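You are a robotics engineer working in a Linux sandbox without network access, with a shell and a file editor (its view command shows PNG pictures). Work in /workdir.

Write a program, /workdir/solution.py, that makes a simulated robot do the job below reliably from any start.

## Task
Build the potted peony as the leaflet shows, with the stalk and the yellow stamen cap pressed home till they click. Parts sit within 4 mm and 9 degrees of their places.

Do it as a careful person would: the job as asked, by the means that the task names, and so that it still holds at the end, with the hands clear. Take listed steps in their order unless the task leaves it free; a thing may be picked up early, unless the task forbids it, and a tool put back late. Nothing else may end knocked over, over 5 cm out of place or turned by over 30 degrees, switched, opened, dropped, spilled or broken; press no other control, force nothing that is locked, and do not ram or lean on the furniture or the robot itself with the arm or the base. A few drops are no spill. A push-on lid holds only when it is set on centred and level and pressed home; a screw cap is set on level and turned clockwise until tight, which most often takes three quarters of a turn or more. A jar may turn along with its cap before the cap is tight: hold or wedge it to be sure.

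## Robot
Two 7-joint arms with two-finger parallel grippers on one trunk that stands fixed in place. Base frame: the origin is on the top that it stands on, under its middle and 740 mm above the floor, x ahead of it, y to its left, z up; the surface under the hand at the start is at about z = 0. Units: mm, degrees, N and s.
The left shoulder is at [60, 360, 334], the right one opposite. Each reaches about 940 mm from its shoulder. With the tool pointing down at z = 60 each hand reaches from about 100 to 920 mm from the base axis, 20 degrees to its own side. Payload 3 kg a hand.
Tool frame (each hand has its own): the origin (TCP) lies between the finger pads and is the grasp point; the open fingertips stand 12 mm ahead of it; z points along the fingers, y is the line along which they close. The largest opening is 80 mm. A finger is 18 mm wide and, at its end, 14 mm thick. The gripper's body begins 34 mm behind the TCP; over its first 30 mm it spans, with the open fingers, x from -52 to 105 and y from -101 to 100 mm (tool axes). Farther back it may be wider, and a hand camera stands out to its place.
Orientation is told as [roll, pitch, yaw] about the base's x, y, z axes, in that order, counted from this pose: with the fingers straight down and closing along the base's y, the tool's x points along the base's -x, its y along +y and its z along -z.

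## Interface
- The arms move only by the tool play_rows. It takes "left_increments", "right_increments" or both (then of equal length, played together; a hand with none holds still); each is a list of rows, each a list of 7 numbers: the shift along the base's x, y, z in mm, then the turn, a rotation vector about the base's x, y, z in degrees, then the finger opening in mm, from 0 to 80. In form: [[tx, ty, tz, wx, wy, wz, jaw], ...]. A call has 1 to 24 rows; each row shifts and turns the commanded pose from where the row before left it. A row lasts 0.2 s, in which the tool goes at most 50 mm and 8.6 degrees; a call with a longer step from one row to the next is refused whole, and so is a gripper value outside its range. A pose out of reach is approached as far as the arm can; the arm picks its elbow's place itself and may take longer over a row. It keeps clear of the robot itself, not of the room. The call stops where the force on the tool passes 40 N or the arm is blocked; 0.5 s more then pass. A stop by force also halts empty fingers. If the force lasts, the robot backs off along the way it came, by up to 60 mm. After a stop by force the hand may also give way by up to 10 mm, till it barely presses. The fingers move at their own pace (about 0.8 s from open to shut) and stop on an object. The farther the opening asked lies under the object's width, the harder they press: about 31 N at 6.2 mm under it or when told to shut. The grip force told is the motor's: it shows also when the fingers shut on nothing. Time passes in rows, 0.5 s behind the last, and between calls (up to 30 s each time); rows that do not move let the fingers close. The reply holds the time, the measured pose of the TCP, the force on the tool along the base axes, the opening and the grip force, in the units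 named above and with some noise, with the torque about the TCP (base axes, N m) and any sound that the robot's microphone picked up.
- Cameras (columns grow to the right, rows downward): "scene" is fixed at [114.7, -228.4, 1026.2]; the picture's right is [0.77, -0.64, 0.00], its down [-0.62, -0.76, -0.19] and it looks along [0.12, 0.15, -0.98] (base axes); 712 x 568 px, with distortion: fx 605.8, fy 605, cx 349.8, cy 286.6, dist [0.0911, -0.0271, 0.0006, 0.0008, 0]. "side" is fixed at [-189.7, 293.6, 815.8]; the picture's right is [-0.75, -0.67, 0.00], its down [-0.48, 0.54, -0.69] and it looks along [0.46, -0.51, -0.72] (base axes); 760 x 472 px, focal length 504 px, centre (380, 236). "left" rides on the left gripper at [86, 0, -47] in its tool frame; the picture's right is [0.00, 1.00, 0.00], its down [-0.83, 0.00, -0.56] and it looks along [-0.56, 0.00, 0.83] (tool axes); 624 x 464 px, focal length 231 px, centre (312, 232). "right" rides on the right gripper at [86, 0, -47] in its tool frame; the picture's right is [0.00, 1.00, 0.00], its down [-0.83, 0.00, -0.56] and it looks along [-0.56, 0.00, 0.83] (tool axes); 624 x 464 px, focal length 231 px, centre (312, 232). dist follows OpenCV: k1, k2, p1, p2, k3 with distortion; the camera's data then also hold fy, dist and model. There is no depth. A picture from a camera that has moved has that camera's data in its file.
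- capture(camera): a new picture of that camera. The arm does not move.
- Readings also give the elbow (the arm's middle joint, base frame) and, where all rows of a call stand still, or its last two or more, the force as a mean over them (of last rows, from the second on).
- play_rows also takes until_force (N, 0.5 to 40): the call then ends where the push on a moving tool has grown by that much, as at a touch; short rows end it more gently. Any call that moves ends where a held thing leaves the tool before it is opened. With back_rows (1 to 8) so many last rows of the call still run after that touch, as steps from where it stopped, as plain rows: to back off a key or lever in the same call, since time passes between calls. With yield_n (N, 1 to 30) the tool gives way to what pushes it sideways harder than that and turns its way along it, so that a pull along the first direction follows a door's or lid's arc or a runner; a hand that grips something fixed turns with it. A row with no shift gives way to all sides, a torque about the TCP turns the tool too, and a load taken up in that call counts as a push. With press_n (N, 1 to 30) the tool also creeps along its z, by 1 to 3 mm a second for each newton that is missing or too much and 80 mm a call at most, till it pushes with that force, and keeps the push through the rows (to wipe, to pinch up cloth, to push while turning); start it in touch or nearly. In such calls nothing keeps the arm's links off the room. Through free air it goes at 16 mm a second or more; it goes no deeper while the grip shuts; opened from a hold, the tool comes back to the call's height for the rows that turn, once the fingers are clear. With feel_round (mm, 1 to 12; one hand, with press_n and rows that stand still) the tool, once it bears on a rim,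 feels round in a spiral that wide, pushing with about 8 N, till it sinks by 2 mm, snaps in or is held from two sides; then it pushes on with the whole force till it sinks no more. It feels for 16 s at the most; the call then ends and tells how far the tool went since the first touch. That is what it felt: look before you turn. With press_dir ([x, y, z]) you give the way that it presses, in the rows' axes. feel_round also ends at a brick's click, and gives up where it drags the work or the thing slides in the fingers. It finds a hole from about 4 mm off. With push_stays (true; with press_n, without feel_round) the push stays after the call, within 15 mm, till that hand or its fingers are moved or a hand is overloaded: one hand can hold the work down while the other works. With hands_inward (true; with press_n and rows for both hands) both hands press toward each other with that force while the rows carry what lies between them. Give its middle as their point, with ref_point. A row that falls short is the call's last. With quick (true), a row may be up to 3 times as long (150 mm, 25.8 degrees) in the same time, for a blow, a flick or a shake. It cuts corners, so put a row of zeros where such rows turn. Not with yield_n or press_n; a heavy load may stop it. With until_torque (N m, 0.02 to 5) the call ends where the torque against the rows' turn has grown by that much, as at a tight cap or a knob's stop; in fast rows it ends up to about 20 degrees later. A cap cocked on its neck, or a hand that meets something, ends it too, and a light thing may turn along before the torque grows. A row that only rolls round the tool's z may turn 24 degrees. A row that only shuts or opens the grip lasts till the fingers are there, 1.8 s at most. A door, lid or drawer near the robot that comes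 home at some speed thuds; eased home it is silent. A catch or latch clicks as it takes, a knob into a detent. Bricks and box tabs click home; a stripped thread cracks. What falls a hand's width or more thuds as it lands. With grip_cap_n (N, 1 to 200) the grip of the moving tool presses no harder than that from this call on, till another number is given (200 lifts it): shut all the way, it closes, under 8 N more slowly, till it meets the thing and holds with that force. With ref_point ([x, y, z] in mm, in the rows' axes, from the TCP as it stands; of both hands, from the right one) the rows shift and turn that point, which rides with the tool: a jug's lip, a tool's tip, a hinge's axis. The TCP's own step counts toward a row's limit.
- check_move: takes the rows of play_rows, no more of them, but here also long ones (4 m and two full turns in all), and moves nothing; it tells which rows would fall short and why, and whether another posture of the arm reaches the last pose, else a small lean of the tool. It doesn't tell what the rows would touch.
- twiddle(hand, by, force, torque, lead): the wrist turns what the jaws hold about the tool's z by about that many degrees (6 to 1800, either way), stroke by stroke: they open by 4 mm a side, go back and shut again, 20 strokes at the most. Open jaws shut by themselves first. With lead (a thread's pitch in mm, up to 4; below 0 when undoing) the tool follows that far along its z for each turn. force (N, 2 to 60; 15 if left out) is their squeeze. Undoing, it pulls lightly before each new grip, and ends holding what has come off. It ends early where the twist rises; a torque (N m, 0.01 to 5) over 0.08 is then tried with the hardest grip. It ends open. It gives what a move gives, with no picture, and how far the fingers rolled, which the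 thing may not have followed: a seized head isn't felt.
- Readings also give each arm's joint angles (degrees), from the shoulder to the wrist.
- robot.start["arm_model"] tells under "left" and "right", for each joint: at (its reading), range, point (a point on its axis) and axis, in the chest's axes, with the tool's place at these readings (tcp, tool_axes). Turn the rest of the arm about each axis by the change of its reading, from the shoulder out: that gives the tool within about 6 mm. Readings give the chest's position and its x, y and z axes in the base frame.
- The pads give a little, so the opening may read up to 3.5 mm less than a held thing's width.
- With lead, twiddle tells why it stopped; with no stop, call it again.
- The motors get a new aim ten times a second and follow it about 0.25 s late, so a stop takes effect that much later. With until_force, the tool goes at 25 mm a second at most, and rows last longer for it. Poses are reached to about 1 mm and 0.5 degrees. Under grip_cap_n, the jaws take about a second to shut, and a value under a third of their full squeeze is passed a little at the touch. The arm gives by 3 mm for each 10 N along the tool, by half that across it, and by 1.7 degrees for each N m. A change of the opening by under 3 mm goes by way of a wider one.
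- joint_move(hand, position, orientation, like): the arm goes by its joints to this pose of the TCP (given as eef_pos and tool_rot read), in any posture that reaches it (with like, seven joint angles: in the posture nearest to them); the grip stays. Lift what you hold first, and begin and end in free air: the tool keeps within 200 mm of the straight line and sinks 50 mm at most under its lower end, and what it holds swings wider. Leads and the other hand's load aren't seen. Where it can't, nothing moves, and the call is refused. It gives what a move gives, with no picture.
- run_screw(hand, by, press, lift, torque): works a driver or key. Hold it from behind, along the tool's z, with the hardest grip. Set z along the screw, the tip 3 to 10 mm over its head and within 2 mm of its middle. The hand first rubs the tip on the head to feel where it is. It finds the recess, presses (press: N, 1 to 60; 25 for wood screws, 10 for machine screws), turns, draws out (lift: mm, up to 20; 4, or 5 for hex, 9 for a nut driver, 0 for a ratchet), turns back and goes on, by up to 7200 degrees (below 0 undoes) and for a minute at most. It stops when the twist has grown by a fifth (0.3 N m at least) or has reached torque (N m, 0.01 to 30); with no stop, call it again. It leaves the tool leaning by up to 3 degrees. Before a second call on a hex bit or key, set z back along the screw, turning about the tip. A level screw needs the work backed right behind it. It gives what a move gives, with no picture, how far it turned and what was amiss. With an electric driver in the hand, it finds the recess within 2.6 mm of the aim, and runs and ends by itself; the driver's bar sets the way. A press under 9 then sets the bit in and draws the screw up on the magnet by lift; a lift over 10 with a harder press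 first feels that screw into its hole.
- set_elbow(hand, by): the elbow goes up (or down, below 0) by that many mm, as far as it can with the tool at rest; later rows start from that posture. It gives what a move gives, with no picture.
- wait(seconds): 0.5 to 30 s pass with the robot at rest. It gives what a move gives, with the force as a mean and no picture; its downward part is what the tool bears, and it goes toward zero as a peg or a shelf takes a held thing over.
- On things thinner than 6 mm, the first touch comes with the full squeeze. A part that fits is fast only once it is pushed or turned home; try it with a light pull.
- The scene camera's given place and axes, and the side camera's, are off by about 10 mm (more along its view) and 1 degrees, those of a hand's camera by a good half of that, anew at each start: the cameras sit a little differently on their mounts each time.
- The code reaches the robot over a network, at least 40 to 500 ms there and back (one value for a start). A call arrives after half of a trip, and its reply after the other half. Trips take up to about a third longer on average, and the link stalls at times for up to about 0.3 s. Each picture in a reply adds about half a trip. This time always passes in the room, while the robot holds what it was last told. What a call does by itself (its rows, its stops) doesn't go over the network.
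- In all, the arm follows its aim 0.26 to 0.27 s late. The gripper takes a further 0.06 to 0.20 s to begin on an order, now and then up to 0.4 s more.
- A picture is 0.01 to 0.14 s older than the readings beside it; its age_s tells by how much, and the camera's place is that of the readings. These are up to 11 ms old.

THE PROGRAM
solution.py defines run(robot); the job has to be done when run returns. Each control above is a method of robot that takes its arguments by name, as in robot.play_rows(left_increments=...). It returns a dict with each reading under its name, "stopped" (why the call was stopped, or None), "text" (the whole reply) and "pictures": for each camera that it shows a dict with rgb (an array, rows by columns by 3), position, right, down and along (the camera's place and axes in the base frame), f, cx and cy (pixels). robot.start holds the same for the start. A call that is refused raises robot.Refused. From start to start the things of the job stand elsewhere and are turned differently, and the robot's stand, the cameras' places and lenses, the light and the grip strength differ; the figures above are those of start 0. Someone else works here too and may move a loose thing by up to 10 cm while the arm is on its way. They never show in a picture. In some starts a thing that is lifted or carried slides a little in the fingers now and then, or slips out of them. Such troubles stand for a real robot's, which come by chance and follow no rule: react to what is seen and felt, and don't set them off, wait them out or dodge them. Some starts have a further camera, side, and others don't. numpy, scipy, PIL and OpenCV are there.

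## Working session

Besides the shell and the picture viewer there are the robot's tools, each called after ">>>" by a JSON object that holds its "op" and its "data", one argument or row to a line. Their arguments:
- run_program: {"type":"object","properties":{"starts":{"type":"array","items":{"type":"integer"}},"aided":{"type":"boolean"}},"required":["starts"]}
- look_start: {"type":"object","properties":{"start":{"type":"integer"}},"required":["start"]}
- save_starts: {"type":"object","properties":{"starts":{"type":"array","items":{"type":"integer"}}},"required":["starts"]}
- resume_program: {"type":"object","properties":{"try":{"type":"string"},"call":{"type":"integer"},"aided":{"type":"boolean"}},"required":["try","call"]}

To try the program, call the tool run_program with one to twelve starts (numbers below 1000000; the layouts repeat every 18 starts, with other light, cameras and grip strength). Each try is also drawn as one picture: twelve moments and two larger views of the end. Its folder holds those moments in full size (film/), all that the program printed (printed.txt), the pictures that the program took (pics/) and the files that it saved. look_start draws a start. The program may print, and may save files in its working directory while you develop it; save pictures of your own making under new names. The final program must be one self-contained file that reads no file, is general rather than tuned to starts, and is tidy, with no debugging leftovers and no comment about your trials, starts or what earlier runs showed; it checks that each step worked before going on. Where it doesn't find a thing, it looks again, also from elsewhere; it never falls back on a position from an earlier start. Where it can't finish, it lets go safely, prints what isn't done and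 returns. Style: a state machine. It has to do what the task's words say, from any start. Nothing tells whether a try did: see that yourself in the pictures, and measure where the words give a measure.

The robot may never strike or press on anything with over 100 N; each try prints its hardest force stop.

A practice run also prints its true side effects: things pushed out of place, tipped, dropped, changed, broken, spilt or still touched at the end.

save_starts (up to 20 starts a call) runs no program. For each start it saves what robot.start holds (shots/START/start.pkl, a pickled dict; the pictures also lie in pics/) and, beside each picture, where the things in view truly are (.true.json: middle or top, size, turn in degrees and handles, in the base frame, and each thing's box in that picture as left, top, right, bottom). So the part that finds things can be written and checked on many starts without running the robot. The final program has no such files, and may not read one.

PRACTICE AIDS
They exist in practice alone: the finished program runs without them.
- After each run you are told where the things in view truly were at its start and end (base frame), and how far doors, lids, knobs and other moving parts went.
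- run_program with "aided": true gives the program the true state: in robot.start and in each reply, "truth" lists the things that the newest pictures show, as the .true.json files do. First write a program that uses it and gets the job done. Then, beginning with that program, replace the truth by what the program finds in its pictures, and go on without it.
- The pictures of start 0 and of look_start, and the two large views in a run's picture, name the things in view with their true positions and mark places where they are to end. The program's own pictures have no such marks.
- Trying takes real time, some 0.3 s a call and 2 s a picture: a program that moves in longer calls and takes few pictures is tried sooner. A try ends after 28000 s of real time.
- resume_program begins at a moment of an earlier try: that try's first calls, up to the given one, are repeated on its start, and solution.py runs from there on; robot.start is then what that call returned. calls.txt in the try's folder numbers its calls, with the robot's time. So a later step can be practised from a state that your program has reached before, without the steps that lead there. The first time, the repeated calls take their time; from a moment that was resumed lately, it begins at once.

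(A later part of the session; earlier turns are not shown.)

View /workdir/tmp/a.png

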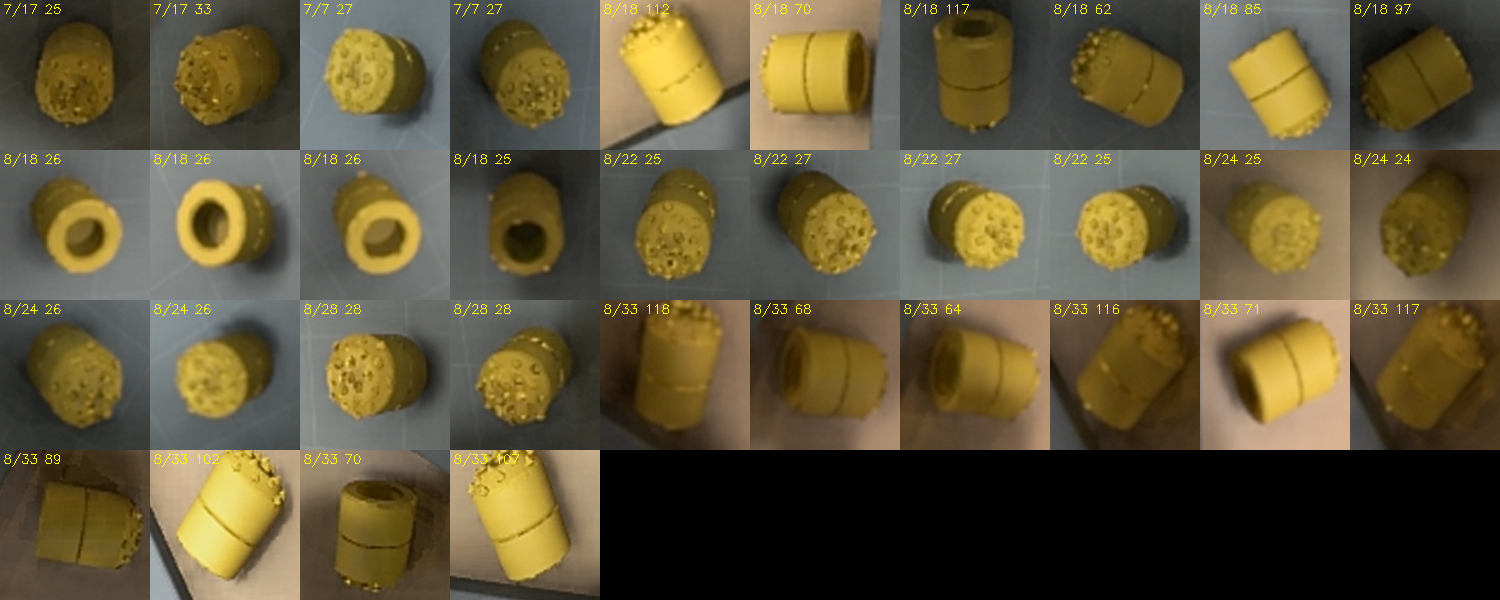

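```bash
cd /workdir; grep -v "fit\|spot" runs/018_start19/printed.txt | sed -n 8,48p | cut -c1-190; grep -h -c refused runs/018*/printed.txt; grep -h "refused" runs/018*/printed.txt | cut -c1-150 | head -30
```

```text
[118.6 c67] look_ahead ['lower sleeve'] left s4 cpu 55
[118.6 c67] next_part ['lower sleeve'] left s5 cpu 55
[118.6 c67] look_ahead ['small leaf spray'] left s6 cpu 55
[123.5 c68] next_part ['small leaf spray'] left s7 cpu 55
[123.5 c68] look_ahead ['upper sleeve'] left s8 cpu 55
[123.5 c68] find ['upper sleeve'] left s9 cpu 56
[130.9 c70] joints off right [  42.31    3.17    1.68  151.6  -139.45   -3.61 -177.  ] [-8.11  0.03  7.92  0.1  -0.25  0.31 -0.2 ]
[152.3 c79] pick ['upper sleeve'] right s10 cpu 62
[162.6 c82] joints off right [ 61.22   1.65 -10.17 164.79 -84.73 -11.02 -94.38] [-10.22  -0.05  10.37   0.31   1.33   0.42  -1.52]
[164.7 c85]   still at [0.89] [104] [0. 0. 0.]
[173.0 c91]   shut 13.50 13.50 [-0.79  0.78 -1.4 ] 12.00
[175.6 c93] move_aside ['upper sleeve'] right s11 cpu 65
[187.5 c99] next_part ['upper sleeve'] right s12 cpu 67
[187.5 c99] look_ahead ['calyx'] right s13 cpu 67
[196.9 c103] next_part ['calyx'] right s14 cpu 68
[196.9 c103] look_ahead ['large petal ring'] right s15 cpu 68
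[196.9 c103] next_part ['large petal ring'] right s16 cpu 68
[196.9 c103] look_ahead ['medium petal ring'] right s17 cpu 68
[196.9 c103] next_part ['medium petal ring'] right s18 cpu 68
[196.9 c103] look_ahead ['small petal ring'] right s19 cpu 68
[196.9 c103] find ['small petal ring'] right s20 cpu 69
[222.0 c115] pick ['small petal ring'] left s21 cpu 75
[234.7 c120]   still at [0.76] [189] [0. 0. 0.]
[245.8 c126]   shut 55.00 53.50 [ 0.06  0.31 -1.6 ] 42.18
[249.4 c128] move_aside ['small petal ring'] right s22 cpu 82
[249.4 c128]   options 0 right
small petal ring: no free way for the arm
[249.4 c128] recover ['small petal ring'] right s23 cpu 82
[249.4 c128] move_aside ['small petal ring'] right s24 cpu 82
[249.4 c128]   options 0 right
small petal ring: no free way for the arm
[249.4 c128] recover ['small petal ring'] right s25 cpu 82
[249.4 c128] move_aside ['small petal ring'] right s26 cpu 82
[249.4 c128]   options 0 right
small petal ring: no free way for the arm
[249.4 c128] recover ['small petal ring'] right s27 cpu 82
[249.4 c128] move_aside ['small petal ring'] right s28 cpu 82
[249.4 c128]   options 0 right
small petal ring: no free way for the arm
[249.4 c128] recover ['small petal ring'] right s29 cpu 82
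[249.4 c128] move_aside ['small petal ring'] right s30 cpu 82
11
0
15
17
10
65
[669.1 c349] refused it found no way there; nothing moved
[671.3 c351] refused it found no way there; nothing moved
[671.3 c352] refused it found no way there; nothing moved
[1264.2 c625] refused it found no way there; nothing moved
[1276.3 c631] refused it found no way there; nothing moved
[1278.2 c633] refused it found no way there; nothing moved
[1278.2 c634] refused it found no way there; nothing moved
[1278.2 c635] refused it found no way there; nothing moved
[1543.5 c749] refused it found no way there; nothing moved
[1550.2 c751] refused it found no way there; nothing moved
[1679.0 c809] refused it found no way there; nothing moved
[389.0 c201] refused it found no way there; nothing moved
[441.2 c232] refused it found no way there; nothing moved
[442.8 c234] refused it found no way there; nothing moved
[444.0 c236] refused it found no way there; nothing moved
[445.2 c238] refused it found no way there; nothing moved
[445.2 c239] refused it found no way there; nothing moved
[445.2 c240] refused it found no way there; nothing moved
[446.5 c242] refused it found no way there; nothing moved
[446.5 c243] refused it found no way there; nothing moved
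[446.5 c244] refused it found no way there; nothing moved
[446.5 c245] refused it found no way there; nothing moved
[528.3 c280] refused it found no way there; nothing moved
[533.2 c283] refused it found no way there; nothing moved
[533.2 c284] refused it found no way there; nothing moved
[735.0 c393] refused it found no way there; nothing moved
[396.6 c209] refused it found no way there; nothing moved
[401.2 c212] refused it found no way there; nothing moved
[492.1 c260] refused it found no way there; nothing moved
[586.0 c310] refused it found no way there; nothing moved
```

```bash
cd /workdir; grep -v "spot" runs/018_start33/printed.txt | sed -n '/\[4[0-9][0-9]\./,$p' | cut -c1-200 | grep -v "drift\|joints off" | head -120 | tail -75
```

```text
[498.1 c270] refused it found no way there; nothing moved
[499.4 c272] refused it found no way there; nothing moved
[499.4 c273] refused it found no way there; nothing moved
[501.8 c275] refused it found no way there; nothing moved
[501.8 c276] refused it found no way there; nothing moved
[501.8 c277] refused it found no way there; nothing moved
[501.8 c278] refused it found no way there; nothing moved
[501.8 c278]   options 3 left
small leaf spray: no free way for the arm
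[501.8 c278] recover ['small leaf spray'] left s61 cpu 157
[501.8 c278] find ['small leaf spray'] left s62 cpu 157
[509.9 c285]   fit [54, 55] [0.61 0.75] [72. 72.] [168. 168. 168. 168.] [250.4 288.3   1.8] z[0.005 0.199 0.98 ]
[509.9 c285] pick ['small leaf spray'] left s63 cpu 166
[521.5 c287] refused it found no way there; nothing moved
[523.6 c289] refused it found no way there; nothing moved
[525.0 c291] refused it found no way there; nothing moved
[526.2 c293] refused it found no way there; nothing moved
[526.2 c294] refused it found no way there; nothing moved
[528.7 c296] refused it found no way there; nothing moved
[530.4 c298] refused it found no way there; nothing moved
[530.4 c299] refused it found no way there; nothing moved
[531.5 c301] refused it found no way there; nothing moved
[531.5 c302] refused it found no way there; nothing moved
[534.4 c304] refused it found no way there; nothing moved
[536.4 c306] refused it found no way there; nothing moved
[537.9 c308] refused it found no way there; nothing moved
[539.0 c310] refused it found no way there; nothing moved
[539.0 c310]   options 3 left
small leaf spray: no free way for the arm
[539.0 c310] recover ['small leaf spray'] left s64 cpu 168
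[539.0 c310] find ['small leaf spray'] left s65 cpu 168
[539.0 c311] refused it found no way there; nothing moved
[539.0 c312] refused it found no way there; nothing moved
[539.0 c313] refused it found no way there; nothing moved
[548.7 c319]   fit [56, 57] [0.88 0.96] [72. 72.] [200. 200. 200. 199.] [250.  288.3   1.2] z[-0.001  0.204  0.979]
[548.7 c319] pick ['small leaf spray'] left s66 cpu 176
[548.7 c320] refused it found no way there; nothing moved
[559.9 c322] refused it found no way there; nothing moved
[559.9 c323] refused it found no way there; nothing moved
[561.3 c325] refused it found no way there; nothing moved
[562.3 c327] refused it found no way there; nothing moved
[562.3 c328] refused it found no way there; nothing moved
[562.3 c329] refused it found no way there; nothing moved
[562.3 c330] refused it found no way there; nothing moved
[562.3 c331] refused it found no way there; nothing moved
[562.3 c332] refused it found no way there; nothing moved
[566.2 c334] refused it found no way there; nothing moved
[568.5 c336] refused it found no way there; nothing moved
[570.0 c338] refused it found no way there; nothing moved
[570.0 c339] refused it found no way there; nothing moved
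[570.0 c339]   options 3 left
small leaf spray: no free way for the arm
[570.0 c339] recover ['small leaf spray'] left s67 cpu 177
[570.0 c339] find ['small leaf spray'] left s68 cpu 177
[592.8 c350]   fit [58, 59] [0.84 0.89] [72. 72.] [191. 191. 191. 191.] [249.9 288.6   0.9] z[0.005 0.197 0.98 ]
[592.8 c350] pick ['small leaf spray'] right s69 cpu 186
[612.9 c355] refused it found no way there; nothing moved
[614.6 c357] refused it found no way there; nothing moved
[616.0 c359] refused it found no way there; nothing moved
[617.0 c361] refused it found no way there; nothing moved
[621.4 c363] refused it found no way there; nothing moved
[623.8 c365] refused it found no way there; nothing moved
[625.6 c367] refused it found no way there; nothing moved
[626.9 c369] refused it found no way there; nothing moved
[628.0 c371] refused it found no way there; nothing moved
[629.0 c373] refused it found no way there; nothing moved
[629.0 c374] refused it found no way there; nothing moved
[634.5 c377] refused it found no way there; nothing moved
[637.0 c379] refused it found no way there; nothing moved
[638.6 c381] refused it found no way there; nothing moved
[639.8 c383] refused it found no way there; nothing moved
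[640.8 c385] refused it found no way there; nothing moved
[640.8 c385]   options 3 left
small leaf spray: no free way for the arm
[640.8 c385] recover ['small leaf spray'] left s70 cpu 187
```

```bash
cd /workdir; grep -h " heard " runs/*/printed.txt | sed 's/^\[[^]]*\]//' | sort | uniq -c; grep -B12 -A12 "pop" runs/018_start33/printed.txt | grep -v "drift\|joints off\|eyes" | cut -c1-190 | head -50; grep -h "pressed\|threaded" runs/018_start2[248]/printed.txt | cut -c1-120; grep -v "fit\|eyes\|drift\|joints off" runs/018_start22/printed.txt | tail -22 | cut -c1-160
```

```text
      2  heard pop
     20  heard snap
     26  heard thud
[400.3 c212]   fit [45, 46] [0.98 0.78] [104. 104.] [120.  97. 104.  87.] [408.1  99.1   7.6] z[-0.003 -0.004  1.   ]
[400.3 c212] pick ['lower sleeve'] left s52 cpu 138
[409.4 c216]   still at [0.92] [105] [0. 0. 0.]
[416.6 c222]   shut 13.30 13.50 [0.33 0.25 0.3 ] 0.00
[419.0 c224] carry ['lower sleeve'] left s53 cpu 139
[422.6 c226] aim ['lower sleeve'] left s54 cpu 139
[430.3 c232]   fit [48, 49] [0.82 0.93] [82. 82.] [95.] [296.9 -66.7   7. ] z[ 0. -0.  1.]
[430.3 c232]   fit [48, 49] [0.71 0.79] [71. 64.] [56. 60. 51. 56.] [296.4 -66.2 314.2] z[-0.089  0.043  0.995]
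[430.3 c232]   in hand [0.74 0.01 0.37] tilt 5.69 tcp r,h 2.62 20.72 lean 5.69 was 0.00
[430.3 c232]   plant [ 0.5  -0.11  0.56] [296.92 -66.72 252.97]
[430.3 c232] thread ['lower sleeve'] left s55 cpu 143
[441.1 c237] heard pop
[441.1 c237]   threaded 35 18.59 [0.0, 0.5, -0.2] 13.30
[441.1 c237] release ['lower sleeve'] left s56 cpu 143
[444.5 c240] check ['lower sleeve'] left s57 cpu 144
[453.5 c248]   fit [50, 51] [0.7  0.67] [105. 106.] [81.] [297.7 -67.2 116.6] z[-0.    -0.009  1.   ]
[453.5 c248]   seat [ 0.82 -0.51  1.17] 0.54 0.33
[453.5 c248] next_part ['lower sleeve'] left s58 cpu 145
[453.5 c248] find ['small leaf spray'] left s59 cpu 145
[472.5 c259]   fit [52, 53] [0.85 0.95] [72. 72.] [204. 203. 204. 204.] [250.1 288.9   1.1] z[0.01  0.195 0.981]
[472.5 c259] pick ['small leaf spray'] left s60 cpu 156
[488.4 c262] refused it found no way there; nothing moved
[220.9 c113]   threaded 29 28.65 [-0.9, -0.8, -0.6] 7.40
[310.6 c159]   threaded 35 34.71 [-0.2, 0.5, -0.3] 33.40
[414.5 c216]   threaded 35 34.47 [-0.5, 0.3, -0.3] 13.20
[566.4 c300]   threaded 35 36.36 [-0.6, -1.0, -0.1] 24.30
[673.9 c358]   threaded 35 34.70 [-0.1, -0.6, 0.5] 13.50
[766.9 c408]   threaded 35 34.20 [0.3, -0.4, 0.8] 46.20
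[841.6 c455]   threaded 35 35.06 [0.0, -0.3, 0.2] 9.90
[927.1 c506]   threaded 25 25.12 [-0.2, 0.1, -0.1] 10.50
[1027.1 c565]   threaded 18 17.54 [0.9, 0.2, -1.1] 54.90
[1137.2 c631]   threaded 7 7.15 [-0.6, 0.1, -0.8] 14.30
[1174.1 c653]   pressed [0.72 0.53 9.43] [-0.7, 0.4, 0.4]
[248.2 c129]   threaded 29 28.11 [-0.1, 0.6, -1.7] 6.90
[338.7 c175]   threaded 35 35.61 [-0.4, -0.2, -0.5] 33.50
[426.1 c225]   threaded 35 34.85 [0.4, -0.4, -0.3] 12.60
[526.0 c275]   threaded 35 36.06 [1.5, -1.0, -0.1] 24.30
[620.5 c328]   threaded 35 35.02 [-0.4, 0.0, 0.2] 12.50
[736.3 c392]   threaded 35 35.37 [-0.1, 0.3, 0.0] 45.90
[838.3 c449]   threaded 35 35.75 [0.8, 0.1, 0.0] 10.90
[955.6 c520]   threaded 25 24.44 [0.0, 0.1, 0.1] 11.10
[1059.6 c577]   threaded 18 18.41 [0.3, -0.2, 0.1] 54.40
[1200.4 c653]   threaded 5 5.53 [0.6, -0.5, -0.6] 14.10
[1235.8 c674]   pressed [-0.25  0.46  8.11] [-0.7, -0.3, 1.0]
[213.4 c112]   threaded 29 27.46 [-1.2, -1.0, -1.5] 7.20
[331.6 c164]   threaded 35 35.22 [-0.3, -0.8, -0.4] 33.70
[426.1 c214]   threaded 35 34.42 [-0.9, -0.9, -0.6] 12.30
[535.5 c265]   threaded 35 35.11 [0.0, 0.4, -0.5] 24.10
[624.9 c314]   threaded 35 34.41 [-0.8, 0.6, 0.1] 12.70
[737.5 c369]   threaded 35 34.89 [-0.2, 0.4, -0.9] 44.20
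[842.9 c423]   threaded 35 35.38 [0.6, 0.8, -0.7] 10.30
[961.0 c486]   threaded 25 25.78 [0.1, 0.1, 0.2] 10.60
[1061.8 c540]   threaded 13 12.96 [-0.5, 0.2, -0.1] 55.30
[1150.7 c585]   threaded 7 6.98 [-0.3, 0.1, -0.5] 14.30
[1194.1 c610]   pressed [ 1.02 -0.71  8.19] [0.3, -0.7, 0.9]
[1107.7 c616]   in hand [-0.33  0.44 -1.5 ] tilt 1.21 tcp r,h 0.97 21.49 lean 1.21 was 0.00
[1107.7 c616]   plant sought 0.34 521 [314.2  43.3   7.5] z[ 0. -0.  1.]
stamen cap: the plant is not where it was seen
[1107.7 c616] recover ['stamen cap'] right s103 cpu 276
[1107.7 c616] carry ['stamen cap'] right s104 cpu 276
[1117.8 c619] aim ['stamen cap'] right s105 cpu 276
[1128.2 c627]   in hand [ 0.2   0.25 -1.21] tilt 1.34 tcp r,h 0.47 21.78 lean 1.34 was 0.00
[1128.2 c627]   plant [-0.55 -0.7   0.98] [313.68  42.57 254.47]
[1128.2 c627] thread ['stamen cap'] right s106 cpu 280
[1137.2 c631]   threaded 7 7.15 [-0.6, 0.1, -0.8] 14.30
[1137.2 c631] release ['stamen cap'] right s107 cpu 280
[1140.8 c634] check ['stamen cap'] right s108 cpu 280
[1155.5 c644]   seat [0.05 0.33 1.92] 1.56 0.13
[1155.5 c644] press_cap ['stamen cap'] right s109 cpu 282
[1174.1 c653] heard snap
[1174.1 c653]   pressed [0.72 0.53 9.43] [-0.7, 0.4, 0.4]
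[1175.8 c654] check ['stamen cap'] right s110 cpu 282
[1191.6 c665]   seat [0.15 0.38 1.85] 0.94 0.18
[1191.6 c665] next_part ['stamen cap'] right s111 cpu 284
[1191.6 c665] finish [] right s112 cpu 284
The peony is built.
[1195.5 c666] cpu 282.06 pictures 99 MB 412
```

```bash
cd /workdir; grep -B1 "heard thud\|heard pop" runs/01[6-8]*/printed.txt | grep -v "^--" | cut -c6-150 | grep -v heard; ls runs/018_start28 | grep -v "pkl$"; tail -n 5 runs/018_start28/calls.txt | cut -c1-200
```

```text
017_start17/printed.txt-[245.0 c148] release ['large leaf spray'] left cpu 72
017_start17/printed.txt-[309.4 c193] release ['lower sleeve'] right cpu 84
017_start17/printed.txt-[436.4 c279] refused it found no way there; nothing moved
017_start2/printed.txt-[260.8 c152] release ['large leaf spray'] left cpu 72
017_start7/printed.txt-[315.0 c175] release ['large leaf spray'] left cpu 77
017_start7/printed.txt-[387.6 c221] release ['lower sleeve'] left cpu 85
017_start9/printed.txt-[355.9 c187] release ['large leaf spray'] left cpu 91
017_start9/printed.txt-[442.0 c236] release ['lower sleeve'] right cpu 99
017_start9/printed.txt-[593.2 c322] carry ['upper sleeve'] left cpu 117
018_start18/printed.txt-[321.9 c168] release ['large leaf spray'] left s36 cpu 102
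018_start18/printed.txt-[398.8 c211] release ['lower sleeve'] right s44 cpu 116
018_start22/printed.txt-[310.6 c159] release ['large leaf spray'] left s37 cpu 130
018_start22/printed.txt-[414.5 c216] release ['lower sleeve'] left s45 cpu 145
018_start24/printed.txt-[338.7 c175] release ['large leaf spray'] left s36 cpu 106
018_start24/printed.txt-[426.1 c225] release ['lower sleeve'] right s44 cpu 121
018_start24/printed.txt-[526.0 c275] release ['small leaf spray'] left s52 cpu 145
018_start28/printed.txt-[331.6 c164] release ['large leaf spray'] left s35 cpu 93
018_start28/printed.txt-[426.1 c214] release ['lower sleeve'] left s43 cpu 106
018_start33/printed.txt-[430.3 c232] thread ['lower sleeve'] left s55 cpu 143
calls.txt
film
film.png
pics
printed.txt
solution.py
608 1210.0 s joint_move
609 1211.1 s play_rows
610 1211.4 s capture
611 1216.0 s joint_move
612 1219.2 s joint_move
```

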